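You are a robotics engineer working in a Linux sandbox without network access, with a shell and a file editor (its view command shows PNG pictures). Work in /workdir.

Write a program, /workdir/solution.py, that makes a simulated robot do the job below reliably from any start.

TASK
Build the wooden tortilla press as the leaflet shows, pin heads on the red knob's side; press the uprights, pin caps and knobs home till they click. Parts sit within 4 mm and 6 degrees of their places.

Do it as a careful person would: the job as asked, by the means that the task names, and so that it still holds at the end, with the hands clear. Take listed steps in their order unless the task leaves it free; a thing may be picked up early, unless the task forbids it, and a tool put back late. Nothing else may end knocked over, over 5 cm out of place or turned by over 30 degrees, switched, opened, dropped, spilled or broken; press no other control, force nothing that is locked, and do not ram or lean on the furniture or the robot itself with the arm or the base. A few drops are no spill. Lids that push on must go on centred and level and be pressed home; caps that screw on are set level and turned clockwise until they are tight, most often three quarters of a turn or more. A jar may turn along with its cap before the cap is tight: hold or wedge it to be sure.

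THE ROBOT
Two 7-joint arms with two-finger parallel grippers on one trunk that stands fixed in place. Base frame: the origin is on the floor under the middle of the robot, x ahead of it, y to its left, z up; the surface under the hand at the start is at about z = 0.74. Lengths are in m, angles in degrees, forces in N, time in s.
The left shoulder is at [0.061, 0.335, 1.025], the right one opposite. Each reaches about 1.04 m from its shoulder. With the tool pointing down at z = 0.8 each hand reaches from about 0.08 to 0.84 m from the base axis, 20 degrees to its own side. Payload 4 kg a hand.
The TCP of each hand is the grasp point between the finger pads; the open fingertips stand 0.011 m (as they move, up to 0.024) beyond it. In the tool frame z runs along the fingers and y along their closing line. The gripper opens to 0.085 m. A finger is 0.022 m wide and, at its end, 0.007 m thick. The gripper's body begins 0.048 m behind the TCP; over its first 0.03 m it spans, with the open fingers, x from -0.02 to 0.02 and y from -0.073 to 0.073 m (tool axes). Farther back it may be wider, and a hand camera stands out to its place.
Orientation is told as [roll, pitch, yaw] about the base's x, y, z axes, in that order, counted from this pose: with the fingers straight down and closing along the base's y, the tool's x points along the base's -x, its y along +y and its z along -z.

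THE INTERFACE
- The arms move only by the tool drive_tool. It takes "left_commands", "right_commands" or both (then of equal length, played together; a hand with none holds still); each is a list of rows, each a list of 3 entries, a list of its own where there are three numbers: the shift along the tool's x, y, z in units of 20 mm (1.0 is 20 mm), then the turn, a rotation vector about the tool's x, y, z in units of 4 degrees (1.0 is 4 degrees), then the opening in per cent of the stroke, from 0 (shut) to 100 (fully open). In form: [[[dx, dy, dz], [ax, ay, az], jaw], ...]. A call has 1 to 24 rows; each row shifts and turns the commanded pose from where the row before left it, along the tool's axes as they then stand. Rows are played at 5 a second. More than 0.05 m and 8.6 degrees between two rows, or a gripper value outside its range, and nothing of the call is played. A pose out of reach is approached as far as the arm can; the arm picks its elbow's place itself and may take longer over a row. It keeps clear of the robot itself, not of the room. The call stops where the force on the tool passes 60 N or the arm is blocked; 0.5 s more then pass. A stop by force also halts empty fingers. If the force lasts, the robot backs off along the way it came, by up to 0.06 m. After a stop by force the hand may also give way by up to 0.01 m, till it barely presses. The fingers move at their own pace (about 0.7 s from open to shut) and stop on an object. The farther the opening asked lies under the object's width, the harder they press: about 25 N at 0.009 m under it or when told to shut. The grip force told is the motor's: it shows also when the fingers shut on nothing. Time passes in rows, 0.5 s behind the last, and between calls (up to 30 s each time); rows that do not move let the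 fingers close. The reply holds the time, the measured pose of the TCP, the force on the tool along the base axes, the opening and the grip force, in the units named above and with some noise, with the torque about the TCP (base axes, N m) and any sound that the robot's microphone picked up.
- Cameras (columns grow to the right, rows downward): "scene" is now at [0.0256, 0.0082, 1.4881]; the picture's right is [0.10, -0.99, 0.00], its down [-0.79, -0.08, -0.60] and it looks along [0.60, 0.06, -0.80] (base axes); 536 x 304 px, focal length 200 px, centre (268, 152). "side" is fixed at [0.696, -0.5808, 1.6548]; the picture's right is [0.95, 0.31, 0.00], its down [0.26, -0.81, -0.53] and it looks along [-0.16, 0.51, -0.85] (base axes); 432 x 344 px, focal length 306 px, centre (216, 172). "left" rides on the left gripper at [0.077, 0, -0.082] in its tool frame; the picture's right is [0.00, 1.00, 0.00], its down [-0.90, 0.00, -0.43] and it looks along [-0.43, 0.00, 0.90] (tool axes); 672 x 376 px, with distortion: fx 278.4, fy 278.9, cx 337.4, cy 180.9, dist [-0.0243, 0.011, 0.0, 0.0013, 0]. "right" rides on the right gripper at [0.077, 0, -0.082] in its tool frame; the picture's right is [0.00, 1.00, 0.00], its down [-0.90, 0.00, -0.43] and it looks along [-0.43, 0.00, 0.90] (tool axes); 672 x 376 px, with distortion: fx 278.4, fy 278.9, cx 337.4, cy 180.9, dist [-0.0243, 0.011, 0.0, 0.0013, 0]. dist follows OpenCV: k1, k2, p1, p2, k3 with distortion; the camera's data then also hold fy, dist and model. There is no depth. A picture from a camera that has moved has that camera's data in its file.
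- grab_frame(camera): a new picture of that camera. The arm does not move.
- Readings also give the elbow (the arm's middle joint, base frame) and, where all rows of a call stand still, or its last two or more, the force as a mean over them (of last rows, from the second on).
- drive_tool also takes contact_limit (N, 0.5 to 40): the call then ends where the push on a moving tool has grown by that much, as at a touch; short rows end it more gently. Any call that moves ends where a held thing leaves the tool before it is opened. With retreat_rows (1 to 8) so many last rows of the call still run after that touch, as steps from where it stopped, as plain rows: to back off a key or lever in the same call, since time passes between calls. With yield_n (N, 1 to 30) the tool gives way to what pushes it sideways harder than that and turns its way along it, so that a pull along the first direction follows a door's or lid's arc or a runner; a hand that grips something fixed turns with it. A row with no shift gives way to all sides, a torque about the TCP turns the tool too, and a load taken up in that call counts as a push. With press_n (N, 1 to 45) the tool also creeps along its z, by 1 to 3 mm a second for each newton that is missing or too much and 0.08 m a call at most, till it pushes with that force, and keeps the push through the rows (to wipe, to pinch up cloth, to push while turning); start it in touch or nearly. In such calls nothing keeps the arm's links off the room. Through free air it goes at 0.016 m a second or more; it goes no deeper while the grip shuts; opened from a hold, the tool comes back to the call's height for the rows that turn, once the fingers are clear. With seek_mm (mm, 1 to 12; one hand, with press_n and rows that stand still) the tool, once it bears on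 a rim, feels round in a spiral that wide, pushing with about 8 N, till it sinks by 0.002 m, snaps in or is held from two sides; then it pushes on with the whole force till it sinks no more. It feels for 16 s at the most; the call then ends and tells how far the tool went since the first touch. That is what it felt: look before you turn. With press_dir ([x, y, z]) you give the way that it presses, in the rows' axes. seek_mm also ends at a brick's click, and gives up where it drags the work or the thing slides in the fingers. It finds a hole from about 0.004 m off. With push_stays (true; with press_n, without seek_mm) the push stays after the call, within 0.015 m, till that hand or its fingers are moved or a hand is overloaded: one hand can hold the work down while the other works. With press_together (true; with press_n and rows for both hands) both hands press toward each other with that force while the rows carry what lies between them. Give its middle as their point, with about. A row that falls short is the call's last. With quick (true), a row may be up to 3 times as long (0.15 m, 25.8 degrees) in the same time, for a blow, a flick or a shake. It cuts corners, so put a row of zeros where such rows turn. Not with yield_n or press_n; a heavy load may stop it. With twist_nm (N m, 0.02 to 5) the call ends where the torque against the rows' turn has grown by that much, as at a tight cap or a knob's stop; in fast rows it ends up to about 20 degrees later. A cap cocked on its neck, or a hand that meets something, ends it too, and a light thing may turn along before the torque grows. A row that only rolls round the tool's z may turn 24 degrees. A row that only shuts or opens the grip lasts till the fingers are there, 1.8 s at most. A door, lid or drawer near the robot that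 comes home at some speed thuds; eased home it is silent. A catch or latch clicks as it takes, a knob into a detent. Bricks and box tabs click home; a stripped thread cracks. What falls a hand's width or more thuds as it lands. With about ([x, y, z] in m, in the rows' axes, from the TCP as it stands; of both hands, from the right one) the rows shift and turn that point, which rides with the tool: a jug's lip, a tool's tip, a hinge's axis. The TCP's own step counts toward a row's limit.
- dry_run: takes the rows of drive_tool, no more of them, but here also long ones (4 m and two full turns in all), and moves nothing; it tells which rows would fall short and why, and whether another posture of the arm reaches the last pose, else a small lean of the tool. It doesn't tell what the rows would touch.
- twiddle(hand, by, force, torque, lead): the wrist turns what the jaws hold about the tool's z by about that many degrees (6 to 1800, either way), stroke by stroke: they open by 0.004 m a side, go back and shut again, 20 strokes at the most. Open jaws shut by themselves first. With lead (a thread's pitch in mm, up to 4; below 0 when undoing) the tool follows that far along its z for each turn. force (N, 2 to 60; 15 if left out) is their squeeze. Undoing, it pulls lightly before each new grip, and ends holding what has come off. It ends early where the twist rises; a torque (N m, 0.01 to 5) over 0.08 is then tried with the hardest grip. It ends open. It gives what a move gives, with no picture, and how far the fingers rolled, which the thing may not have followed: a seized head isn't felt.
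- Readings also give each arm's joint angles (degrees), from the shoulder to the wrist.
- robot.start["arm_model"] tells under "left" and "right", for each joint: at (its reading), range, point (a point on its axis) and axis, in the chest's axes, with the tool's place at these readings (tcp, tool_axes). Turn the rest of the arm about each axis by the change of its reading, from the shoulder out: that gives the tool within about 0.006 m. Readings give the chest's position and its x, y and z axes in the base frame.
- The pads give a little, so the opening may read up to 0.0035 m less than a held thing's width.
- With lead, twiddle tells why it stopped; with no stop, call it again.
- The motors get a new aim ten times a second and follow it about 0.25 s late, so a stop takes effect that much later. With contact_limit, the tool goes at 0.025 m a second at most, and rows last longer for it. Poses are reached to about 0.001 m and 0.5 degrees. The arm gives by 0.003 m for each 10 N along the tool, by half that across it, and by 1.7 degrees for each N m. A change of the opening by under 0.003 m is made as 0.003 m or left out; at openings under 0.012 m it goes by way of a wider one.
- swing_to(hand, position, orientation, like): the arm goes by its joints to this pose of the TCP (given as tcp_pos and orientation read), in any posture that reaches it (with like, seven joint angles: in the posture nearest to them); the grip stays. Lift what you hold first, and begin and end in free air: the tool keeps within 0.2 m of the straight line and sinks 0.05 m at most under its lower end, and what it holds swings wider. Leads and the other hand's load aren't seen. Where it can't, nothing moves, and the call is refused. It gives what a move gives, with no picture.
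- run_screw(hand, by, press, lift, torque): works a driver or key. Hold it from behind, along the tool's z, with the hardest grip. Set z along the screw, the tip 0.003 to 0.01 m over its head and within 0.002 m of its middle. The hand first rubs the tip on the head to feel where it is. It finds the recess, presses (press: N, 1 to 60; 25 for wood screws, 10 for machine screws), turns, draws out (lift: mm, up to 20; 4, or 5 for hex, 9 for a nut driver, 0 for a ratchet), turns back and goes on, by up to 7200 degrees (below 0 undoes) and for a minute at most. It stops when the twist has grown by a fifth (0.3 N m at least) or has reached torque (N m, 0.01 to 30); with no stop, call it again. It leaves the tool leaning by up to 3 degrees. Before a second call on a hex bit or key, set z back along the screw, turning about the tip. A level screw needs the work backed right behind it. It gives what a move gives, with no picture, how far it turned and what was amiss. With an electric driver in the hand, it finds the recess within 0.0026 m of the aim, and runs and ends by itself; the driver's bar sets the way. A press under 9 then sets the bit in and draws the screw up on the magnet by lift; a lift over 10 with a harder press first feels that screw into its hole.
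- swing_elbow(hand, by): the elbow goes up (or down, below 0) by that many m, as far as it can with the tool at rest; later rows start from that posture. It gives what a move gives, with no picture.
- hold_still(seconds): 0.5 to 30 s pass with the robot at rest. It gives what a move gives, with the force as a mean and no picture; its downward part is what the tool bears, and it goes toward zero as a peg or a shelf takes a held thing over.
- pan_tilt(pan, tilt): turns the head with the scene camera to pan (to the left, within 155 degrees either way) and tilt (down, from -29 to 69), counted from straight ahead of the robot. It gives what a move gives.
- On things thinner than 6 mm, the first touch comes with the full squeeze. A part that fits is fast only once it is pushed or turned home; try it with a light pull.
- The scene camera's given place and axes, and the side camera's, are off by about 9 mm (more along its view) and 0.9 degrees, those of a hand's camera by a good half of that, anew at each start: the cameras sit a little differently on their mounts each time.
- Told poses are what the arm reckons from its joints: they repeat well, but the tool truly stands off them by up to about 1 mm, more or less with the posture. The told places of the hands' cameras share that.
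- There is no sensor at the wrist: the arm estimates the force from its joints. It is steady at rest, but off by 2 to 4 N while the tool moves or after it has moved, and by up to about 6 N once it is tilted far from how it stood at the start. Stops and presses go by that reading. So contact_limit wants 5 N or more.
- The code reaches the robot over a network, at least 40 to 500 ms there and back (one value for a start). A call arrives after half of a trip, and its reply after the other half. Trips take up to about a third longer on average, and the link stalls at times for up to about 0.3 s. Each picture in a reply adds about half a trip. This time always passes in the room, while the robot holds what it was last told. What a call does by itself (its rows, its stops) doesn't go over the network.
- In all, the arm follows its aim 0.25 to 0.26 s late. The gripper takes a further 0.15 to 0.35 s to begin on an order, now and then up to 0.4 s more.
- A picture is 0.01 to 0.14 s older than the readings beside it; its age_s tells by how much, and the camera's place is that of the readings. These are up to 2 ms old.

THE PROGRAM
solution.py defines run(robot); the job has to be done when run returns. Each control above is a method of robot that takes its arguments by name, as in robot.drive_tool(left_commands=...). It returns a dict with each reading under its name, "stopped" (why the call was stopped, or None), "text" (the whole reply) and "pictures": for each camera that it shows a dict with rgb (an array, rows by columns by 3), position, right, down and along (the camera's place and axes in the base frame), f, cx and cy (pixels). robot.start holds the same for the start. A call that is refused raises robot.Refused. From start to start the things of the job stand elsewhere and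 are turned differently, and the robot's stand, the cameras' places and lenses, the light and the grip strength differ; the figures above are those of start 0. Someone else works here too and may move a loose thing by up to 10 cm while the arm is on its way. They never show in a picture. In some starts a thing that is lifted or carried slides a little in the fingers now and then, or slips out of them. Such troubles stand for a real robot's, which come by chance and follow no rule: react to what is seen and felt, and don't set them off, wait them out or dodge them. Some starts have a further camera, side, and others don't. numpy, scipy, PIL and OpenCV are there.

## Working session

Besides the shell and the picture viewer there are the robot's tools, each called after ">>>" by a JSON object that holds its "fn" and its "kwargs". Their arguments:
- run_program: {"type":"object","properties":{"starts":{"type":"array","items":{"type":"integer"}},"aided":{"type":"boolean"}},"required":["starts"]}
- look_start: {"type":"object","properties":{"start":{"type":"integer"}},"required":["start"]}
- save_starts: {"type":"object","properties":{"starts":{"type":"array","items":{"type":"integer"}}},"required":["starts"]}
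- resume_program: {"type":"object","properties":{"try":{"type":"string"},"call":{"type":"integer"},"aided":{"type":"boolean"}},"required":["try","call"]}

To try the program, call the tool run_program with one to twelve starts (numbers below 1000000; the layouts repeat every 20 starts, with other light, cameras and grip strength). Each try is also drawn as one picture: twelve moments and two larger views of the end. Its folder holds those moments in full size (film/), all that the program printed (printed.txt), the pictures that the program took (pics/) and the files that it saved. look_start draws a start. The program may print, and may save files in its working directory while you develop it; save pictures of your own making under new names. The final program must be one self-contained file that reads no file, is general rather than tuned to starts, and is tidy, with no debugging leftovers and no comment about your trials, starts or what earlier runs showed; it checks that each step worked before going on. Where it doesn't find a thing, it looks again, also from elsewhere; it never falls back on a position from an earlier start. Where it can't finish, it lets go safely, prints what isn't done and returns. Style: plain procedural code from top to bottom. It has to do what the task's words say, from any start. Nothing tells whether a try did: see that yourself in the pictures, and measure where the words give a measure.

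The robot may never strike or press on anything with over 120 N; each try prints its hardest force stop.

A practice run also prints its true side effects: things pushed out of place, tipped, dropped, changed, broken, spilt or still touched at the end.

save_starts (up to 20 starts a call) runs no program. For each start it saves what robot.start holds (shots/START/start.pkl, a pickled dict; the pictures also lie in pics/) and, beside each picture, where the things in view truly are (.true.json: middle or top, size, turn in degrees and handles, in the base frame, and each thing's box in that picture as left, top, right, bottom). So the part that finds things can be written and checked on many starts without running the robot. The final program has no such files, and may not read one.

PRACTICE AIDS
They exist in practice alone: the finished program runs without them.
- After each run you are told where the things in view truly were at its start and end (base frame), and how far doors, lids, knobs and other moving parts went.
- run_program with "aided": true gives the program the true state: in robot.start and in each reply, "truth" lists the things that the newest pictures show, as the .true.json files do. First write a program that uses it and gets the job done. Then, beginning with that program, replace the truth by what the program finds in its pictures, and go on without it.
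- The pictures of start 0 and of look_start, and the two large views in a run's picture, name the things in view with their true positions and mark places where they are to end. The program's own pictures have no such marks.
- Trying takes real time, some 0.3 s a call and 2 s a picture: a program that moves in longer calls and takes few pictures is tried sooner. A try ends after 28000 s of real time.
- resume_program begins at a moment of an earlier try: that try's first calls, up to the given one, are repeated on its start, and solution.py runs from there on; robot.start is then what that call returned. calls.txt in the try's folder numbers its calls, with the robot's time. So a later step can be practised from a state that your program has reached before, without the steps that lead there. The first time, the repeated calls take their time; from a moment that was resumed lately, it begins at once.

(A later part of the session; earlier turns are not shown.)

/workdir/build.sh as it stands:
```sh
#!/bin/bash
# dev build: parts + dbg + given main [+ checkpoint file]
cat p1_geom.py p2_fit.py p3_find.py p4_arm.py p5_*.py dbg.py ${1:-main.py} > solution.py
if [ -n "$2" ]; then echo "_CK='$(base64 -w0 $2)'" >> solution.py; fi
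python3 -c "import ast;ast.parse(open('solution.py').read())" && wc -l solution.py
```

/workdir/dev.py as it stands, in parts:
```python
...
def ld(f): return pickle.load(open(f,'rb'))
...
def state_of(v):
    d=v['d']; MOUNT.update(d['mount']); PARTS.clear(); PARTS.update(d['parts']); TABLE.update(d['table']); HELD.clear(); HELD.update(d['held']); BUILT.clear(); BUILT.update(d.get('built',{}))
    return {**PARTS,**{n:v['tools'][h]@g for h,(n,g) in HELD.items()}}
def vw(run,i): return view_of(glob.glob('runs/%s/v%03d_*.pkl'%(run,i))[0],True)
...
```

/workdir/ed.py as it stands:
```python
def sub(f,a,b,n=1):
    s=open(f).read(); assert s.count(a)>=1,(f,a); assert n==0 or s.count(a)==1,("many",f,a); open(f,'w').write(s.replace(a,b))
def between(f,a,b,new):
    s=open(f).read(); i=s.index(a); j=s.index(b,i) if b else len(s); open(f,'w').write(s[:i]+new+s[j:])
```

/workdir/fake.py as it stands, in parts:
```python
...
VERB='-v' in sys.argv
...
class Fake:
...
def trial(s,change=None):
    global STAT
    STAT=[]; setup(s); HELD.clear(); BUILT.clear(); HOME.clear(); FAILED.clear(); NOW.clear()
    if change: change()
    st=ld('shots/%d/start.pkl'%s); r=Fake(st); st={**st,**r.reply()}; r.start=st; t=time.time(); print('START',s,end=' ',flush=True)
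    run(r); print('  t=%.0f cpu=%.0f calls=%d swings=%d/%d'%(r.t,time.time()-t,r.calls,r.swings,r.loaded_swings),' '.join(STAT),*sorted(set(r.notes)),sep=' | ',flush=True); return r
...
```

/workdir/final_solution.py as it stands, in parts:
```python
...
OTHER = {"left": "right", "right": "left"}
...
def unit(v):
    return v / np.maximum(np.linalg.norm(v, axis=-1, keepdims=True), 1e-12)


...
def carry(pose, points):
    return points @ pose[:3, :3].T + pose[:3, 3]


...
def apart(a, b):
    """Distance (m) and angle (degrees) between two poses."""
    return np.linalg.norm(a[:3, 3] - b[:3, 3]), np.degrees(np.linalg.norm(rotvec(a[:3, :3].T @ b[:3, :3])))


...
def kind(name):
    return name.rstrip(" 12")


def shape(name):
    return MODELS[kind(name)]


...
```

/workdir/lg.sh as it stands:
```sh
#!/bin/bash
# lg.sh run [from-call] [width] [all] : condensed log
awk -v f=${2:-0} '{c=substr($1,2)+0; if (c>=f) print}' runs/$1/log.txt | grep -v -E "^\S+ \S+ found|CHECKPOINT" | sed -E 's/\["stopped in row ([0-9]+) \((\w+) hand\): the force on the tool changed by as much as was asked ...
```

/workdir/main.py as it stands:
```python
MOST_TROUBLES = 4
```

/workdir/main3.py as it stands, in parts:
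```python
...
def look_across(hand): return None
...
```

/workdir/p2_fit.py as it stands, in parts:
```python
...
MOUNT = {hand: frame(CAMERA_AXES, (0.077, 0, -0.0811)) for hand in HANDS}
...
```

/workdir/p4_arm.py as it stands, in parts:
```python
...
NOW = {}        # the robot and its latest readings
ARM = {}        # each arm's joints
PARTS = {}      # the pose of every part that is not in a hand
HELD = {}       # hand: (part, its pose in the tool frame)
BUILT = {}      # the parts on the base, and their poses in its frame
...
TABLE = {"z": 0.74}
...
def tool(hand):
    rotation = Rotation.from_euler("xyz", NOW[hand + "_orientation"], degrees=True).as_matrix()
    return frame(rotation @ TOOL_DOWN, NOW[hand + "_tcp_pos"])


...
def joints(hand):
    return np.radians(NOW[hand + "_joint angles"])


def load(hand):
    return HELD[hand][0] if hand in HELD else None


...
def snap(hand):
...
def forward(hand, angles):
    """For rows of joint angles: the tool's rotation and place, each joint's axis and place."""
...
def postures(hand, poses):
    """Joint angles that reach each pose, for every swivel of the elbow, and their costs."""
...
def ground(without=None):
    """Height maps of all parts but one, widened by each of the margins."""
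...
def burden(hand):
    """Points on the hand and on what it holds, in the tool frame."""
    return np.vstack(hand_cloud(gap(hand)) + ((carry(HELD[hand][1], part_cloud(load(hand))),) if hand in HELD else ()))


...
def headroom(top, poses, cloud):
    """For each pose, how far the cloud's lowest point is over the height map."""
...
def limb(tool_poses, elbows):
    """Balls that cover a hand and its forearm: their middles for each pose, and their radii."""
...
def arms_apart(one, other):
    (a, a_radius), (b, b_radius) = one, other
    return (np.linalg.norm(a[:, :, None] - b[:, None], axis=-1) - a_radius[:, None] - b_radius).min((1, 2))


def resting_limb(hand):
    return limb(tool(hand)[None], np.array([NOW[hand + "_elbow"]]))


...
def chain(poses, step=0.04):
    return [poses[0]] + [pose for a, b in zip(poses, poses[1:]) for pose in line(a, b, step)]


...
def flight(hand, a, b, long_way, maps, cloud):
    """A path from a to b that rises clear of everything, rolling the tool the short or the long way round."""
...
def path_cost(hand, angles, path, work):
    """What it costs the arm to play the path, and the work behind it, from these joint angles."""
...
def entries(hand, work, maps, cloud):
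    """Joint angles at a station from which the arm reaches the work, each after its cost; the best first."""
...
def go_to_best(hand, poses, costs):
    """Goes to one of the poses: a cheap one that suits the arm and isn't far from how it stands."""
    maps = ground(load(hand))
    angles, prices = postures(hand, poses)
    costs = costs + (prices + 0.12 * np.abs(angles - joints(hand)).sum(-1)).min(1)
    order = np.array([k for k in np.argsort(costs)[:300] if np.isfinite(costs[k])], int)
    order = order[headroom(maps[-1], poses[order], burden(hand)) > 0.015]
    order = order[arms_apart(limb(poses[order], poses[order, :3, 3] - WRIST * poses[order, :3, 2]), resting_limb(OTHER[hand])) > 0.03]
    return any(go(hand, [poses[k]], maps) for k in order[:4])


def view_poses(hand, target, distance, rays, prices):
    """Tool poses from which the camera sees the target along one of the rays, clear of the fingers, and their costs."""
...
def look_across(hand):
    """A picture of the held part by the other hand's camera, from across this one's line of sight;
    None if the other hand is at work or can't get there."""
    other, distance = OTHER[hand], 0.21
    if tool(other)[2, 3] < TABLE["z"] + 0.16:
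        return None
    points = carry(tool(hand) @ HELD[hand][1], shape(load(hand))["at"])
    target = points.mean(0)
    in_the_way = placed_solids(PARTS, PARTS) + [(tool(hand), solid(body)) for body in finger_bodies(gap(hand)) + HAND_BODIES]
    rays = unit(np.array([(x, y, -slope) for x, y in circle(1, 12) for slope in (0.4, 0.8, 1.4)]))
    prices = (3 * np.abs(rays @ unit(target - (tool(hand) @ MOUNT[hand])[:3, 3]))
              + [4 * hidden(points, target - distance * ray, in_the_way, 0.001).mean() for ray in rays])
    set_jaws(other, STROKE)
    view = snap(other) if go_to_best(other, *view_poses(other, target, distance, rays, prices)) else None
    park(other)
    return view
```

>>> {"fn": "resume_program", "kwargs": {"try": "025_start34", "call": 359, "aided": true}}

```text
start 34: the program ran to its end; ended at 642 s after 66 calls; force stops 0; side effects: none; picture: runs/031_start34/film.png
truly, at the start (base frame, m): tortilla press base middle [0.457, -0.085, 0.756], turned -106.0 degrees; long pin middle [0.47, -0.388, 0.802], turned -90.0 degrees; short pin middle [0.47, -0.445, 0.79], turned -90.0 degrees; press plate middle [0.488, 0.231, 0.769], turned -92.0 degrees; press lever middle [0.482, 0.091, 0.765], turned -92.0 degrees; hinge cheek middle [0.61, -0.362, 0.749], turned -55.0 degrees; hinge cheek middle [0.607, -0.423, 0.749], turned -129.0 degrees; lever post middle [0.618, -0.278, 0.749], turned -53.0 degrees; lever post middle [0.545, -0.445, 0.798], turned -90.0 degrees; pin cap middle [0.47, -0.332, 0.776], turned -90.0 degrees; pin cap middle [0.47, -0.275, 0.776], turned -90.0 degrees; small red knob middle [0.405, -0.305, 0.782], turned -90.0 degrees; large green knob middle [0.405, -0.41, 0.786], turned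 -90.0 degrees; socket block middle [0.475, -0.36, 0.754], turned -90.0 degrees; parts board middle [0.487, 0.196, 0.743], turned -92.0 degrees
truly, at the end (base frame, m): tortilla press base middle [0.458, -0.081, 0.756], turned -106.0 degrees; long pin middle [0.564, -0.114, 0.792], turned -14.0 degrees; short pin middle [0.47, -0.445, 0.79], turned -90.0 degrees; press plate middle [0.478, -0.089, 0.795], turned -105.0 degrees; press lever middle [0.482, 0.091, 0.765], turned -92.0 degrees; hinge cheek middle [0.555, -0.145, 0.782], turned -106.0 degrees; hinge cheek middle [0.574, -0.079, 0.782], turned -106.0 degrees; lever post middle [0.618, -0.278, 0.749], turned -53.0 degrees; lever post middle [0.545, -0.445, 0.798], turned -90.0 degrees; pin cap middle [0.47, -0.332, 0.776], turned -90.0 degrees; pin cap middle [0.579, -0.063, 0.791], turned 164.0 degrees; small red knob middle [0.388, -0.124, 0.807], turned -79.0 degrees; large green knob middle [0.405, -0.41, 0.786], turned -90.0 degrees; mill spindle middle [0.595, 0.498, 0.838], turned -90.0 degrees; socket block middle [0.475, -0.36, 0.754], turned -90.0 degrees; crank washer middle [0.595, 0.548, 0.778], turned -90.0 degrees
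The press is built.
```

```bash
cd /workdir; ./lg.sh 031_start34 0 200 1 | grep -v -E "contact_limit| shut | swing_to" | head -50
```

```text
[359 542s/2] start
[359 542s/2] STEP 5 red knob
[359 542s/2] bring red knob 0.0812 0.036 15
[363 544s/2] grip red knob 0.5233 [-0.2 0.1 -0.5] [-0. -0.1 -0. ]
[363 544s/3] confirm base 0.8766 [0.5 0.4]
[363 544s/3] sight 54 base err [0.3 0. -0.3] tilt 0/0 red knob err [-0.2 -1.1 -1.7] tilt 0/8
[371 553s/3] grip red knob 0.567 [0.3 0.1 -0.2] [-0. -0.3 -0. ]
[371 553s/3] sight 55 red knob err [0.2 -0.9 -1. ] tilt 0/8
[371 553s/3] confirm base 0.8768 [0.2 0.1]
[371 553s/3] confirm plate 0.7766 [0.3 0. ]
[375 558s/4] felt [0.4 0.5 13.4] [-0.3 -0.3] [0.9 -1.5 -0.3]
[380 561s/4] dry run failed left [0.2883 -0.1168 0.8743]
[384 570s/7] felt [-0.1 -0.5 13.2] [-0.3 0.2] [-2.6 0.9 0.6]
[385 572s/7] pressed [-0.1 -0.6 13.2] [-0.4 0.3] [-3.9 -0.5 10. ]
[389 577s/8] felt [0.7 1.8 13.2] [-0.3 -0.1] [-0.4 0.7 -0.7]
[390 579s/8] pressed [0.6 1.7 13.1] [-0.3 0. ] [-1.8 -1. 8.8]
[394 583s/8] felt [-0.9 -0.6 13.4] [-0. -0.2] [0. 0.5 -0.6]
[395 585s/8] pressed [-1. -0.5 13.4] [-0.1 -0. ] [-0.9 -1.4 9.6]
[399 590s/8] felt [2. -1.2 12.2] [-0. 0.2] [-0.2 -0.5 -0.1]
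[400 592s/8] pressed [2.1 -1.1 11.9] [-0.1 -0. ] [-2.9 -2.3 11.5]
[404 597s/8] felt [-0.8 -0.4 12.5] [-0.2 0. ] [-0.6 0.3 0.1]
[405 599s/8] pressed [-0.6 -0.4 12.3] [-0.3 0.1] [-2.1 -1.4 9.5]
[409 604s/8] felt [1.9 1.1 11.4] [0.3 0.2] [-0.2 1.1 0.1]
[410 606s/8] pressed [2.5 0.4 4.5] [0.2 0.4] [-3.1 0. 9. ]
[411 607s/8] felt [2.8 0.5 4.3] [-0. 0.4] [0.1 -1.6 -0.3]
[412 609s/8] pressed [2.8 0.5 4.1] [-0. -0.1] [-2. -2.4 9.3]
[413 610s/8] felt [2.9 0.5 4.1] [-0.2 -0.1] [-0.8 0.3 0. ]
[414 627s/8] {'press_n': 10, 'seek_mm': 4} ['the right tool went since the first touch: [0.0, 0.0003, -0.0018]']
[414 627s/8] pressed [2.8 0.4 2.2] [-0.1 0.2] [-2.4 0.7 5.8]
[416 628s/8] base check red knob 0.3887
[417 630s/8] {'press_n': 36} ['heard: snap']
[417 630s/8] pressed home [0.5 1.8 -7.6] [-0. -0.1] [-5.8 -0.7 36. ]
[422 636s/8] confirm base 0.5394 [1.8 0.8]
[422 636s/8] sight 58 base err [0.2 -2.3 -0.5] tilt 0/0 
[422 636s/8] confirm plate 0.8052 [0.2 0.3]
[422 636s/8] confirm red knob 0.629 [1.4 0. ]
[422 636s/8] sits red knob [1. -0.4 0.7] [-0. -0.] red knob err [0.1 -0.4 -1.3] tilt 0/0
```

```bash
cd /workdir; cat > t56.py <<'E'
from dev import *
def load_state(run,i):
    v=vw(run,i); state_of(v); NOW.update(v['d']['r']); ARM.update(ld(sorted(glob.glob('runs/%s/ck*.pkl'%run))[0])['ARM']); return v
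class R:
    class Refused(Exception): pass
def go(hand,poses,maps=None):
    maps,cloud,work=maps or ground(load(hand)),burden(hand),chain(list(poses),0.02)
    paths=[flight(hand,tool(hand),work[0],lw,maps,cloud) for lw in (False,True)]
    c=[path_cost(hand,joints(hand),p,work) if p else None for p in paths]
    e=entries(hand,work,maps,cloud)
    cam=poses[0]@MOUNT[hand]; ray=unit(TARGET-cam[:3,3])
    print('  go',poses[0][:3,3].round(3),'ray',ray.round(2),'dot %.2f'%(ray@SIGHT),c,[round(x[0],2) for x in e[:2]])
    return False
def set_jaws(*a): pass
def park(*a): pass
if __name__=='__main__':
    v=load_state(sys.argv[1],int(sys.argv[2])); hand,=HELD
    TARGET=carry(tool(hand)@HELD[hand][1],shape(load(hand))['at']).mean(0); SIGHT=unit(TARGET-(tool(hand)@MOUNT[hand])[:3,3])
    print(hand,TARGET,SIGHT,tool(hand),NOW[hand+'_elbow'])
    look_across(hand)
E
python3 t56.py 031_start34 56; sed -n '375,384p' runs/031_start34/calls.txt | cut -c1-200
```

```text
right [ 0.3871 -0.1241  0.8254] [ 0.2625 -0.3359 -0.9046] [[-0.6697  0.719  -0.1857  0.3896]
 [ 0.6935  0.695   0.1898 -0.1267]
 [ 0.2656 -0.0017 -0.9641  0.8444]
 [ 0.      0.      0.      1.    ]] [0.3648, -0.4532, 1.2869]
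375 558.1 s drive_tool
376 559.3 s drive_tool
377 560.1 s drive_tool
378 560.1 s grab_frame
379 561.4 s drive_tool
380 561.8 s dry_run
381 566.5 s drive_tool
382 567.6 s drive_tool
383 568.8 s drive_tool
384 569.8 s drive_toolTraceback (most recent call last):
  File "/workdir/t56.py", line 20, in <module>
    look_across(hand)
    ~~~~~~~~~~~^^^^^^
  File "p4_arm.py", line 514, in look_across
    set_jaws(other, STROKE)
    ~~~~~~~~^^^^^^^^^^^^^^^
  File "p4_arm.py", line 305, in set_jaws
    drive(hand, [], rest=3)
    ~~~~~^^^^^^^^^^^^^^^^^^
  File "p4_arm.py", line 285, in drive
    if act("drive_tool", **{hand + "_commands": rows[k:k + 24]}, **options)["stopped"]:
       ~~~^^^^^^^^^^^^^^^^^^^^^^^^^^^^^^^^^^^^^^^^^^^^^^^^^^^^^^^^^^^^^^^^^
  File "p4_arm.py", line 21, in act
    NOW.update(getattr(NOW["robot"], control)(**arguments))
                       ~~~^^^^^^^^^
KeyError: 'robot'
```

```bash
cd /workdir; sed -i 's/^from dev import \*/exec(open("dev.py").read())/' t56.py; python3 t56.py 031_start34 56
```

```text
right [ 0.3871 -0.1241  0.8254] [ 0.2625 -0.3359 -0.9046] [[-0.6697  0.719  -0.1857  0.3896]
 [ 0.6935  0.695   0.1898 -0.1267]
 [ 0.2656 -0.0017 -0.9641  0.8444]
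 [ 0.      0.      0.      1.    ]] [0.3648, -0.4532, 1.2869]
  go [ 0.288 -0.117  0.874] ray [ 0.8  -0.46 -0.37] dot 0.70 [np.float64(0.24258638730715265), inf] [inf, inf]
  go [ 0.281 -0.113  0.853] ray [ 0.8  -0.46 -0.37] dot 0.70 [inf, inf] [inf, inf]
  go [ 0.28  -0.099  0.834] ray [ 0.8  -0.46 -0.37] dot 0.70 [inf, inf] [inf, inf]
  go [ 0.301 -0.1    0.862] ray [ 0.8  -0.46 -0.37] dot 0.70 [inf, inf] [inf, inf]
```

```bash
cd /workdir; cat > e.py <<'E'
from ed import *
f='p4_arm.py'
sub(f,"np.argsort(costs)[:300]","np.argsort(costs)[:600]")
sub(f,'''    return any(go(hand, [poses[k]], maps) for k in order[:4])
''','''    tried = []
    for pose in poses[order]:
        if len(tried) < 6 and all(apart(pose, other)[1] > 28 for other in tried):
            tried.append(pose)
            if go(hand, [pose], maps):
                return True
    return False
''')
sub(f,"    other, distance = OTHER[hand], 0.21\n","    other = OTHER[hand]\n")
sub(f,"target - distance * ray, in_the_way","target - 0.25 * ray, in_the_way")
sub(f,'''    view = snap(other) if go_to_best(other, *view_poses(other, target, distance, rays, prices)) else None
''','''    near, far = view_poses(other, target, 0.21, rays, prices), view_poses(other, target, 0.29, rays, prices + 0.4)
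    view = snap(other) if go_to_best(other, *map(np.concatenate, zip(near, far))) else None
''')
E
python3 e.py;  time python3 t56.py 031_start34 56; sed -n 80,120p fake.py; cat par.sh
```

```text
right [ 0.3871 -0.1241  0.8254] [ 0.2625 -0.3359 -0.9046] [[-0.6697  0.719  -0.1857  0.3896]
 [ 0.6935  0.695   0.1898 -0.1267]
 [ 0.2656 -0.0017 -0.9641  0.8444]
 [ 0.      0.      0.      1.    ]] [0.3648, -0.4532, 1.2869]
  go [ 0.288 -0.117  0.874] ray [ 0.8  -0.46 -0.37] dot 0.70 [np.float64(0.24258638730715265), inf] [inf, inf]
  go [ 0.281 -0.113  0.853] ray [ 0.8  -0.46 -0.37] dot 0.70 [inf, inf] [inf, inf]
  go [ 0.28  -0.099  0.834] ray [ 0.8  -0.46 -0.37] dot 0.70 [inf, inf] [inf, inf]
  go [ 0.236 -0.073  0.922] ray [ 0.8  -0.46 -0.37] dot 0.70 [inf, inf] [np.float64(0.19), np.float64(0.19)]
  go [ 0.278 -0.105  0.825] ray [ 0.93 -0.   -0.37] dot 0.58 [inf, inf] [inf, inf]
  go [ 0.352 -0.036  0.844] ray [ 0.46 -0.8  -0.37] dot 0.73 [inf, inf] [np.float64(0.75), np.float64(0.78)]
        for x,y in ((0.8, 0), (0.1, -0.8 * side), (-0.3, 0.2 * side), (0.4, 0.6 * side)): look(hand, middle_of("base"), 0.25, unit(np.array([x, y, -1.0])))
MOST_TROUBLES=2
def trial(s,change=None):
    global STAT
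    STAT=[]; setup(s); HELD.clear(); BUILT.clear(); HOME.clear(); FAILED.clear(); NOW.clear()
    if change: change()
    st=ld('shots/%d/start.pkl'%s); r=Fake(st); st={**st,**r.reply()}; r.start=st; t=time.time(); print('START',s,end=' ',flush=True)
    run(r); print('  t=%.0f cpu=%.0f calls=%d swings=%d/%d'%(r.t,time.time()-t,r.calls,r.swings,r.loaded_swings),' '.join(STAT),*sorted(set(r.notes)),sep=' | ',flush=True); return r
if __name__=='__main__':
    for s in [int(a) for a in sys.argv[1:] if a[0]!='-']: trial(s)
#!/bin/bash
# par.sh script a b c ... : splits the arguments over two processes
export OMP_NUM_THREADS=1 OPENBLAS_NUM_THREADS=1 OPENCV_FOR_THREADS_NUM=1
s=$1; shift; A=(); B=(); i=0; for x in "$@"; do if (( i++ % 2 == 0 )); then A+=($x); else B+=($x); fi; done
python3 $s "${A[@]}" > o1.txt 2>&1 & python3 $s "${B[@]}" > o2.txt 2>&1; wait; cat o1.txt o2.txt
real	0m6.393s
user	0m6.502s
sys	0m0.084s
```

```bash
cd /workdir; python3 - <<'E'
from ed import *
sub('fake.py',"MOST_TROUBLES=2\n",'''MOST_TROUBLES=2
if '-a' in sys.argv:
    _lu=line_up
    def snap(hand): return {'id':0,'eye':(tool(hand)@MOUNT[hand])[:3,3]}
    def line_up(hand,job):
        _lu(hand,job)
        if kind(load(hand)) not in ('cap','plate','lever'):
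            v=look_across(hand); t=carry(tool(hand)@HELD[hand][1],shape(load(hand))['at']).mean(0)
            STAT.append('<none>' if v is None else '<%.2f>'%abs(unit(t-v['eye'])@unit(t-snap(hand)['eye'])))
''')
sub('par.sh','''for x in "$@"; do if''','''for x in "$@"; do if [[ $x == -* ]]; then A+=($x); B+=($x); elif''')
E
time ./par.sh fake.py -a $(seq 0 19) | cut -c1-420
```

```text
START 0     drag post 2 [0.022 0.012 0.   ]
The press is built.
  t=745 cpu=29 calls=397 swings=8/1 | lba:0.2 rch:1.0 <0.08> lch:1.4 <0.12> lpl:0.4 rlo:1.6 <0.06> lca:3.1 lre:0.3 <0.04> rpo:0.6 <0.08> DRAG rpo:1.9L rpo:0.6 <none> lle:0.7 rsh:1.4 <0.07> lca:2.9 rgr:0.3 <0.20> | refused
START 2     drag cheek 2 [0.039 0.022 0.   ]
    drag cheek 1 [0.024 0.006 0.   ]
    drag post 2 [0.022 0.012 0.   ]
The press is built.
  t=844 cpu=29 calls=459 swings=4/0 | lba:0.2 DRAG rch:2.5L rch:1.1 <0.06> DRAG rch:3.4L rch:1.2 <0.10> lpl:0.7 rlo:2.0 <0.05> lca:3.9 rre:0.3 <0.06> rpo:2.6L lpo:0.8 <0.05> DRAG rpo:2.9L rpo:0.9 <0.33> rle:0.7 rsh:1.3 <0.02> lca:3.0 rgr:0.3 <0.43> | refused
START 4 The press is built.
  t=697 cpu=31 calls=384 swings=3/1 | lba:0.2 lch:0.5 <0.37> rch:2.9L rch:0.8 <0.14> lpl:0.4 rlo:1.6 <0.05> lca:4.1 rre:0.3 <0.02> rpo:0.3 <0.06> rpo:3.1L lpo:0.9 <none> lle:0.4 lsh:1.2 <0.02> lca:2.8 rgr:0.3 <0.23>
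START 6 The press is built.
  t=771 cpu=25 calls=420 swings=1/0 | lba:0.1 rch:3.0 <0.12> rch:3.1L rch:0.8 <0.01> lpl:0.4 llo:2.7L llo:1.3 <0.03> rca:3.3 lre:0.1 <0.05> rpo:0.5 <0.04> rpo:5.7L lpo:2.1 <0.01> lle:0.9 lsh:2.6L lsh:1.2 <0.15> rca:2.9 lgr:0.2 <0.08>
START 8     drag cheek 2 [0.032 0.032 0.   ]
The press is built.
  t=768 cpu=39 calls=408 swings=7/3 | rch:2.5L lch:0.9 <none> DRAG rch:2.6L lch:1.2 <none> lpl:0.4 rlo:1.8 <0.19> rca:3.8 lre:0.2 <0.01> rpo:0.5 <0.03> rpo:2.7L lpo:1.2 <0.02> lle:0.5 lsh:1.1 <0.01> rca:2.9 rgr:0.2 <0.19> | refused
START 10 The press is built.
  t=750 cpu=33 calls=397 swings=6/1 | rch:2.3L rch:0.9 <0.09> rch:4.4L rch:0.7 <0.01> lpl:0.6 rlo:1.1 <0.00> lca:3.0 rre:0.2 <0.37> rpo:0.2 <0.05> rpo:3.8L rpo:0.9 <0.02> lle:2.5 lsh:0.8 <0.11> lca:2.9 rgr:0.2 <0.19> | refused
START 12 The press is built.
  t=740 cpu=28 calls=395 swings=6/3 | lba:0.1 lch:0.2 <0.20> rch:3.7L lch:1.3 <0.14> lpl:0.3 rlo:1.5 <0.00> lca:3.1 rre:0.2 <0.50> rpo:0.2 <0.00> rpo:4.0L rpo:0.9 <0.09> lle:0.6 lsh:1.3 <0.13> lca:2.8 rgr:0.3 <0.20> | refused
START 14     drag cheek 1 [ 0.018 -0.018  0.   ]
    drag cheek 2 [ 0.022 -0.013  0.   ]
The press is built.
  t=783 cpu=34 calls=408 swings=11/2 | DRAG rch:1.1 <0.00> DRAG rch:2.1 <0.00> lpl:0.5 rlo:1.5 <0.00> lca:3.0 rre:0.2 <0.39> rpo:0.3 <0.04> rpo:2.9L lpo:1.1 <0.10> lle:0.6 lsh:1.3 <0.09> lca:2.9 lgr:0.3 <0.39> | refused
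START 16     drag cheek 2 [-0.    -0.045  0.   ]
The press is built.
  t=753 cpu=36 calls=409 swings=9/1 | lba:0.2 rch:3.0L rch:0.7 <0.05> DRAG rch:2.2L rch:0.9 <0.05> lpl:0.7 rlo:1.6 <0.15> lca:3.4 rre:0.2 <0.06> rpo:0.3 <none> rpo:2.9L lpo:1.0 <none> lle:0.8 lsh:1.3 <0.03> lca:2.8 rgr:0.3 <0.18> | refused
START 18     drag cheek 1 [0.    0.025 0.   ]
    drag cheek 2 [ 0.039 -0.023  0.   ]
    drag post 2 [ 0.032 -0.032  0.   ]
The press is built.
  t=745 cpu=35 calls=415 swings=3/1 | DRAG lch:1.9L lch:0.6 <0.00> DRAG rch:2.4L rch:1.0 <0.03> lpl:0.6 rlo:1.8 <0.04> lca:2.9 rre:0.2 <0.32> rpo:0.2 <0.09> DRAG rpo:1.9L rpo:0.7 <none> rle:0.4 rsh:1.2 <0.06> lca:2.8 rgr:0.2 <0.36>
START 1     drag cheek 2 [-0.013 -0.022  0.   ]
    drag post 1 [-0.    -0.025  0.   ]
    drag post 2 [-0.032  0.032  0.   ]
The press is built.
  t=831 cpu=34 calls=436 swings=7/0 | lba:0.1 lch:3.7L lch:0.8 <none> DRAG rch:4.4L lch:1.0 <0.14> lpl:0.6 rlo:1.8 <0.01> rca:3.1 lre:0.3 <0.05> DRAG rpo:0.8 <0.14> DRAG lpo:2.6 <0.13> lle:0.5 lsh:1.1 <0.05> rca:2.9 lgr:0.3 <0.13> | refused
START 3     drag cheek 1 [ 0.022 -0.013  0.   ]
    drag post 2 [0.025 0.    0.   ]
The press is built.
  t=717 cpu=40 calls=393 swings=3/0 | lch:0.5 <0.18> DRAG lch:2.6L lch:0.9 <none> lpl:0.6 rlo:1.7 <none> rca:5.2L rca:3.6 lre:0.2 <0.26> rpo:0.3 <0.09> DRAG rpo:1.2 <0.22> lle:0.5 lsh:1.2 <0.17> rca:2.8 lgr:0.3 <0.34>
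START 5 The press is built.
  t=670 cpu=31 calls=370 swings=4/1 | rch:2.1L rch:0.5 <0.28> rch:2.4L rch:0.7 <0.15> lpl:0.6 rlo:1.5 <0.25> lca:3.2 lre:0.2 <0.07> rpo:0.3 <0.04> rpo:2.4 <0.04> lle:0.7 lsh:1.3 <none> lca:2.7 lgr:0.2 <0.40> | refused
START 7     drag post 2 [0.032 0.032 0.   ]
The press is built.
  t=720 cpu=33 calls=401 swings=4/0 | rch:2.2L rch:0.7 <0.02> rch:2.7L rch:0.7 <0.15> lpl:0.6 rlo:1.5 <0.03> lca:3.2 rre:0.2 <0.39> rpo:0.2 <none> DRAG rpo:2.5L rpo:1.1 <0.08> lle:0.7 lsh:1.3 <0.02> lca:2.9 rgr:0.3 <0.23> | refused
START 9     drag cheek 1 [0.024 0.006 0.   ]
    drag cheek 2 [ 0.039 -0.023  0.   ]
The press is built.
  t=745 cpu=39 calls=404 swings=6/1 | DRAG lch:2.0 <0.00> DRAG rch:2.3L rch:1.0 <0.03> lpl:0.7 rlo:1.5 <0.02> lca:2.8 rre:0.2 <0.18> rpo:0.2 <none> rpo:2.6L rpo:0.7 <0.04> rle:0.6 rsh:1.2 <0.02> lca:2.9 rgr:0.3 <0.37>
START 11     drag cheek 2 [-0.022  0.012  0.   ]
The press is built.
  t=740 cpu=41 calls=396 swings=5/2 | lch:0.2 <0.05> DRAG rch:1.9 <0.02> lpl:0.5 rlo:1.6 <0.07> lca:3.0 lre:0.2 <0.21> rpo:2.3L rpo:0.9 <0.04> lpo:3.0L lpo:0.7 <none> rle:0.8 lsh:1.3 <0.02> lca:2.9 lgr:0.2 <0.30> | refused
START 13 The press is built.
  t=688 cpu=40 calls=382 swings=2/0 | rch:1.3 <0.01> rch:4.7L rch:1.0 <0.09> lpl:0.5 rlo:1.6 <0.18> lca:2.9 rre:0.3 <0.36> rpo:2.2L rpo:0.9 <none> rpo:3.8L rpo:0.6 <none> rle:0.7 rsh:1.2 <0.11> lca:2.9 rgr:0.2 <0.41>
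START 15 The press is built.
  t=743 cpu=45 calls=399 swings=8/1 | lch:0.4 <0.41> rch:2.5L rch:0.8 <0.02> lpl:0.4 rlo:1.6 <0.03> lca:3.1 rre:0.2 <0.50> rpo:3.0L lpo:0.8 <0.02> rpo:4.1L lpo:1.1 <none> lle:0.4 lsh:1.3 <0.00> lca:2.9 rgr:0.3 <0.20> | refused
START 17     drag post 2 [0.   0.07 0.  ]
The press is built.
  t=699 cpu=25 calls=384 swings=2/0 | lba:0.1 lch:2.7L lch:0.8 <0.01> lch:1.2 <none> lpl:0.5 llo:1.4 <0.11> rca:3.1 lre:0.3 <0.52> lpo:0.6 <0.11> DRAG rpo:2.2 <0.02> lle:1.0 lsh:1.2 <0.02> rca:2.8 rgr:0.2 <0.23> | refused
START 19     drag cheek 1 [-0.012  0.043  0.   ]
The press is built.
  t=739 cpu=36 calls=398 swings=7/1 | lba:0.2 rch:3.2L rch:0.7 <none> DRAG rch:0.7 <none> rpl:0.8 rlo:1.5 <0.02> rca:3.5 lre:0.2 <0.10> rpo:1.8 <0.04> rpo:3.2L lpo:1.0 <0.18> lle:0.5 lsh:1.2 <0.06> rca:2.7 rgr:0.3 <0.71> | refused
real	6m14.812s
user	11m33.732s
sys	0m3.580s
```

```bash
cd /workdir; cat > t57.py <<'E'
import sys; sys.argv.append('-a'); src=open('fake.py').read().split("if __name__")[0]; exec(src)
_la=look_across; N=[0]
def look_across(hand):
    st=pickle.dumps(dict(PARTS=PARTS,HELD=HELD,BUILT=BUILT,TABLE=TABLE,MOUNT=MOUNT,ARM=ARM,NOW={k:v for k,v in NOW.items() if k!='robot'},q=NOW['robot'].q,pose=NOW['robot'].pose,jaw=NOW['robot'].jaw))
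    v=_la(hand); open('across/%s_%02d_%s.pkl'%(S,N[0],'none' if v is None else 'ok'),'wb').write(st); N[0]+=1
    return v
for S in [int(a) for a in sys.argv[1:] if a[0]!='-']: trial(S)
E
mkdir -p across; time ./par.sh t57.py 8 13 16 19 3 0 >/dev/null; ls across | grep none
cat > t58.py <<'E'
import sys; src=open('fake.py').read().split("if __name__")[0]; exec(src)
def snap(hand): return {'id':0,'eye':(tool(hand)@MOUNT[hand])[:3,3]}
_go=go
def go(hand,poses,maps=None):
    if VERB:
        m,cloud,work=maps or ground(load(hand)),burden(hand),chain(list(poses),0.02)
        paths=[flight(hand,tool(hand),work[0],lw,m,cloud) for lw in (False,True)]
        a,c=postures(hand,poses[0][None]); k=c[0].argmin(); room=arms_apart(limb(poses[0][None],forward(hand,a[0,k][None])[3][:,3]),resting_limb(OTHER[hand]))
        print('  go',poses[0][:3,3].round(3),poses[0][:3,2].round(2),'room',room,[None if p is None else round(float(path_cost(hand,joints(hand),p,work)),2) for p in paths],[round(float(x[0]),2) for x in entries(hand,work,m,cloud)[:2]])
    return _go(hand,poses,maps)
for f in [a for a in sys.argv[1:] if a[0]!='-']:
    d=ld(f)
    for k in 'PARTS HELD BUILT TABLE MOUNT ARM NOW'.split(): globals()[k].clear(); globals()[k].update(d[k])
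    r=Fake(NOW); r.q,r.pose,r.jaw=d['q'],d['pose'],d['jaw']; NOW['robot']=r; hand,=HELD
    if VERB: print(f,hand,load(hand),tool(hand)[:3,3],tool(hand)[:3,2],NOW[hand+'_elbow'])
    t0=time.time(); v=look_across(hand); t=carry(tool(hand)@HELD[hand][1],shape(load(hand))['at']).mean(0)
    print(f[7:-4],'none' if v is None else '%.2f %.2f'%(abs(unit(t-v['eye'])@unit(t-snap(hand)['eye'])),np.linalg.norm(t-v['eye'])),'%.1fs'%(time.time()-t0),r.notes,end=' | ' if not VERB else '\n')
E
python3 t58.py -v $(ls across/*none* | head -5)
```

```text
0_21_none.pkl
13_04_none.pkl
13_05_none.pkl
16_12_none.pkl
16_13_none.pkl
19_08_none.pkl
19_09_none.pkl
3_17_none.pkl
3_18_none.pkl
8_00_none.pkl
8_01_none.pkl
across/0_21_none.pkl right post 2 [0.4361 0.0172 0.8379] [ 0.0865 -0.7018 -0.7071] [np.float64(0.18143665625927408), np.float64(0.04740334905265131), np.float64(1.1657614741905389)]
  go [ 0.376 -0.068  0.9  ] [ 0.57  0.57 -0.59] room [-0.0045] [inf, inf] [inf, inf]
  go [ 0.368 -0.048  0.909] [ 0.63  0.42 -0.66] room [-0.0045] [inf, inf] [inf, inf]
  go [ 0.377 -0.084  0.883] [ 0.56  0.69 -0.46] room [-0.0223] [inf, inf] [inf, inf]
  go [ 0.37  -0.091  0.861] [ 0.61  0.73 -0.3 ] room [0.0308] [inf, inf] [inf, inf]
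  go [ 0.324 -0.017  0.852] [ 0.95  0.19 -0.24] room [-0.0022] [inf, inf] [inf, inf]
  go [ 0.291 -0.065  0.936] [ 0.72  0.28 -0.64] room [0.0168] [inf, inf] [inf, inf]
0_21_none none 8.2s []
across/13_04_none.pkl right post 2 [ 0.3692 -0.0276  0.8591] [ 0.0141 -0.4998 -0.866 ] [np.float64(0.21641768130484984), np.float64(-0.0726753784387435), np.float64(1.3191051201997785)]
  go [ 0.273 -0.07   0.858] [ 0.88  0.32 -0.36] room [0.0297] [inf, inf] [inf, inf]
  go [ 0.28  -0.091  0.853] [ 0.82  0.48 -0.33] room [0.0494] [inf, inf] [inf, inf]
  go [ 0.294 -0.108  0.856] [ 0.71  0.61 -0.36] room [0.0505] [inf, inf] [inf, inf]
  go [ 0.277 -0.084  0.898] [ 0.43  0.48 -0.76] room [-0.038] [inf, inf] [inf, inf]
  go [ 0.285 -0.113  0.883] [ 0.41  0.55 -0.73] room [-0.0354] [inf, inf] [inf, inf]
  go [ 0.307 -0.137  0.876] [ 0.35  0.6  -0.72] room [-0.0067] [inf, inf] [inf, inf]
13_04_none none 9.2s []
across/13_05_none.pkl right post 1 [0.3679 0.0194 0.8379] [ 0.0199 -0.7068 -0.7071] [np.float64(0.23150877105633783), np.float64(0.002195672904879209), np.float64(1.2184747397387343)]
  go [ 0.287 -0.038  0.88 ] [ 0.72  0.39 -0.57] room [-0.0115] [inf, inf] [inf, inf]
  go [ 0.3   -0.056  0.881] [ 0.62  0.52 -0.59] room [0.0491] [inf, inf] [inf, inf]
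  go [ 0.287 -0.036  0.881] [ 0.81  0.29 -0.51] room [0.0023] [inf, inf] [inf, inf]
  go [ 0.318 -0.066  0.889] [ 0.47  0.59 -0.66] room [0.0513] [inf, inf] [inf, inf]
  go [ 0.279 -0.041  0.861] [ 0.87  0.34 -0.36] room [0.0067] [inf, inf] [inf, inf]
  go [ 0.38  -0.041  0.922] [-0.2   0.41 -0.89] room [0.0002] [inf, inf] [inf, inf]
13_05_none none 9.3s []
across/16_12_none.pkl right post 2 [0.438  0.0422 0.8478] [ 0.2547 -0.0459 -0.9659] [np.float64(0.39206363075482564), np.float64(-0.2331371951378079), np.float64(1.2648308455682769)]
  go [0.328 0.002 0.846] [ 0.94  0.29 -0.19] room [0.0351] [inf, inf] [inf, inf]
  go [0.322 0.02  0.83 ] [ 0.98  0.17 -0.08] room [0.049] [inf, inf] [inf, inf]
  go [0.278 0.017 0.935] [ 0.77  0.17 -0.62] room [0.0549] [inf, inf] [inf, inf]
  go [0.271 0.    0.918] [ 0.81  0.29 -0.51] room [0.0686] [inf, inf] [inf, inf]
  go [ 0.263 -0.005  0.897] [ 0.87  0.34 -0.35] room [0.0829] [inf, inf] [inf, inf]
  go [0.32  0.043 0.825] [ 1.   -0.   -0.04] room [0.0576] [inf, inf] [inf, inf]
16_12_none none 9.7s []
across/16_13_none.pkl left post 1 [ 0.4311 -0.0184  0.8569] [ 0.1255  0.6959 -0.7071] [np.float64(0.18530961587152628), np.float64(-0.031887360713493296), np.float64(1.1993725314488)]
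  go [0.33  0.013 0.849] [ 0.95 -0.18 -0.25] room [-0.0303] [inf, inf] [inf, inf]
  go [0.331 0.027 0.832] [ 0.95 -0.29 -0.11] room [-0.0013] [inf, inf] [inf, inf]
  go [0.338 0.047 0.824] [ 0.9  -0.44 -0.04] room [0.0383] [inf, inf] [inf, inf]
  go [0.379 0.06  0.895] [ 0.57 -0.58 -0.59] room [-0.0392] [inf, inf] [inf, inf]
  go [0.351 0.057 0.862] [ 0.73 -0.59 -0.36] room [-0.0487] [inf, inf] [inf, inf]
  go [0.36  0.052 0.882] [ 0.65 -0.56 -0.51] room [-0.0474] [inf, inf] [inf, inf]
16_13_none none 10.0s []
real	2m9.839s
user	4m3.673s
sys	0m1.772s
```

```bash
cd /workdir; cat > e.py <<'E'
from ed import *
f='p4_arm.py'
between(f,'''    costs = costs + (prices + 0.12''','''    tried = []''','''    prices = prices + 0.12 * np.abs(angles - joints(hand)).sum(-1)
    costs = costs + prices.min(1)
    order = np.array([k for k in np.argsort(costs)[:900] if np.isfinite(costs[k])], int)
    order = order[headroom(maps[-1], poses[order], burden(hand)) > 0.015]
    elbows = forward(hand, angles[order, prices[order].argmin(1)])[3][:, 3] if len(order) else np.zeros((0, 3))
    order = order[arms_apart(limb(poses[order], elbows), resting_limb(OTHER[hand])) > 0.03]
''')
sub(f,'''    prices = (3 * np.abs(rays @ unit(target - (tool(hand) @ MOUNT[hand])[:3, 3]))
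''','''    prices = (3 * np.abs(rays @ unit(target - (tool(hand) @ MOUNT[hand])[:3, 3])) + rays[:, 1] * ARM[other]["side"]
''')
E
python3 e.py; export OMP_NUM_THREADS=1; time ./par.sh t58.py across/*.pkl
```

```text
0_16_ok 0.08 0.21 0.6s [] | 0_18_ok 0.06 0.21 0.5s [] | 0_20_ok 0.21 0.21 0.4s [] | 0_22_ok 0.07 0.21 0.4s [] | 13_00_ok 0.01 0.21 0.4s [] | 13_02_ok 0.18 0.21 0.5s [] | 13_04_none none 4.4s [] | 13_06_ok 0.02 0.21 1.2s [] | 16_08_ok 0.05 0.21 0.4s [] | 16_10_ok 0.15 0.21 0.5s [] | 16_12_none 0.27 0.21 2.1s [] | 16_14_ok 0.03 0.21 0.9s [] | 19_08_none none 4.6s [] | 19_10_ok 0.02 0.21 0.9s [] | 19_12_ok 0.04 0.21 0.5s [] | 19_14_ok 0.06 0.21 0.5s [] | 3_16_ok 0.07 0.21 0.4s [] | 3_18_none none 4.2s [] | 3_20_ok 0.24 0.21 0.5s [] | 3_22_ok 0.17 0.21 0.8s [] | 8_00_none none 4.4s [] | 8_02_ok 0.05 0.21 0.9s [] | 8_04_ok 0.08 0.21 0.5s [] | 8_06_ok 0.01 0.21 0.5s [] | 0_17_ok 0.48 0.21 0.5s [] | 0_19_ok 0.04 0.29 0.4s [] | 0_21_none none 4.7s [] | 0_23_ok 0.24 0.21 0.4s [] | 13_01_ok 0.09 0.21 0.4s [] | 13_03_ok 0.36 0.21 0.5s [] | 13_05_none none 4.5s [] | 13_07_ok 0.41 0.21 0.4s [] | 16_09_ok 0.05 0.21 0.4s [] | 16_11_ok 0.06 0.29 0.4s [] | 16_13_none 0.42 0.29 2.7s [] | 16_15_ok 0.18 0.21 0.4s [] | 19_09_none 0.15 0.29 1.9s [] | 19_11_ok 0.10 0.21 0.4s [] | 19_13_ok 0.01 0.21 0.4s [] | 19_15_ok 0.71 0.21 0.8s [] | 3_17_none 0.24 0.21 1.3s ['refused'] | 3_19_ok 0.26 0.21 0.4s [] | 3_21_ok 0.17 0.21 0.4s [] | 3_23_ok 0.45 0.21 0.5s [] | 8_01_none none 4.9s [] | 8_03_ok 0.70 0.21 0.5s [] | 8_05_ok 0.02 0.21 0.5s [] | 8_07_ok 0.19 0.29 0.4s [] | 
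real	0m31.620s
user	0m59.454s
sys	0m0.865s
```

```bash
cd /workdir; cat > e.py <<'E'
from ed import *
f='p4_arm.py'
sub(f,"len(tried) < 6 and all(apart(pose, other)[1] > 28","len(tried) < 9 and all(apart(pose, other)[1] > 20 + 8 * len(tried)")
sub(f,"(0.4, 0.8, 1.4)","(0.4, 0.9, 1.8)")
sub(f,"np.argsort(costs)[:900]","np.argsort(costs)[:1500]")
E
python3 e.py; export OMP_NUM_THREADS=1; time ./par.sh t58.py across/*none.pkl;  python3 t58.py -v across/8_00* across/3_18*
```

```text
0_21_none 0.42 0.29 5.2s [] | 13_05_none 0.06 0.29 4.8s [] | 16_13_none 0.42 0.29 2.9s [] | 19_09_none 0.12 0.29 2.3s [] | 3_18_none 0.00 0.21 2.8s [] | 8_01_none 0.95 0.29 4.6s [] | 13_04_none 0.87 0.29 5.5s ['refused'] | 16_12_none 0.27 0.21 2.1s [] | 19_08_none 0.43 0.29 3.5s ['refused'] | 3_17_none 0.07 0.21 2.0s ['refused', 'refused', 'refused'] | 8_00_none 0.95 0.29 4.9s [] | across/8_00_none.pkl left cheek 1 [ 0.3999 -0.0168  0.8202] [-0.0702  0.495  -0.866 ] [np.float64(0.22234821884343198), np.float64(0.012850864597071965), np.float64(1.2484440849498812)]
  go [0.414 0.052 0.994] [-0.   -0.2  -0.98] room [0.0248] [inf, inf] [inf, inf]
  go [0.433 0.04  0.995] [-0.15 -0.11 -0.98] room [0.047] [inf, inf] [inf, inf]
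  go [0.287 0.036 0.828] [ 0.94 -0.29 -0.2 ] room [0.0324] [inf, inf] [inf, inf]
  go [0.37  0.061 0.979] [-0.18 -0.1  -0.98] room [0.0306] [inf, inf] [inf, inf]
  go [ 0.237 -0.005  0.919] [ 0.75  0.   -0.66] room [0.06] [inf, inf] [inf, inf]
  go [0.242 0.045 0.915] [ 0.85 -0.17 -0.49] room [0.0342] [inf, inf] [inf, inf]
  go [0.389 0.067 0.887] [ 0.23 -0.82 -0.52] room [0.0312] [inf, inf] [inf, inf]
  go [ 0.543 -0.131  0.89 ] [-0.58  0.71 -0.39] room [0.0477] [0.13, inf] [0.1, 0.1]
  go [ 0.26 -0.56  1.05] [ 0.  0. -1.] room [0.2966] [0.12, inf] [0.07, 0.07]
8_00_none 0.95 0.29 9.2s []
across/3_18_none.pkl right long pin [0.4057 0.1192 0.8069] [ 0.3462 -0.5636 -0.75  ] [np.float64(0.22198641874592714), np.float64(0.024813304132065728), np.float64(1.1828394649595326)]
  go [0.384 0.046 0.887] [-0.08  0.11 -0.99] room [0.0315] [inf, inf] [inf, inf]
  go [0.311 0.017 0.832] [ 0.88  0.34 -0.35] room [-0.0072] [inf, inf] [inf, inf]
  go [0.408 0.037 0.901] [-0.1   0.21 -0.97] room [0.0439] [inf, inf] [0.09, 0.09]
  go [0.26 0.56 1.05] [ 0.  0. -1.] room [0.1738] [inf, inf] [0.07, 0.07]
3_18_none 0.00 0.21 4.5s []
real	0m23.305s
user	0m41.521s
sys	0m0.268s
```

```bash
cd /workdir; cp p*.py bak/; ./build.sh main.py
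```

```text
2530 solution.py
```

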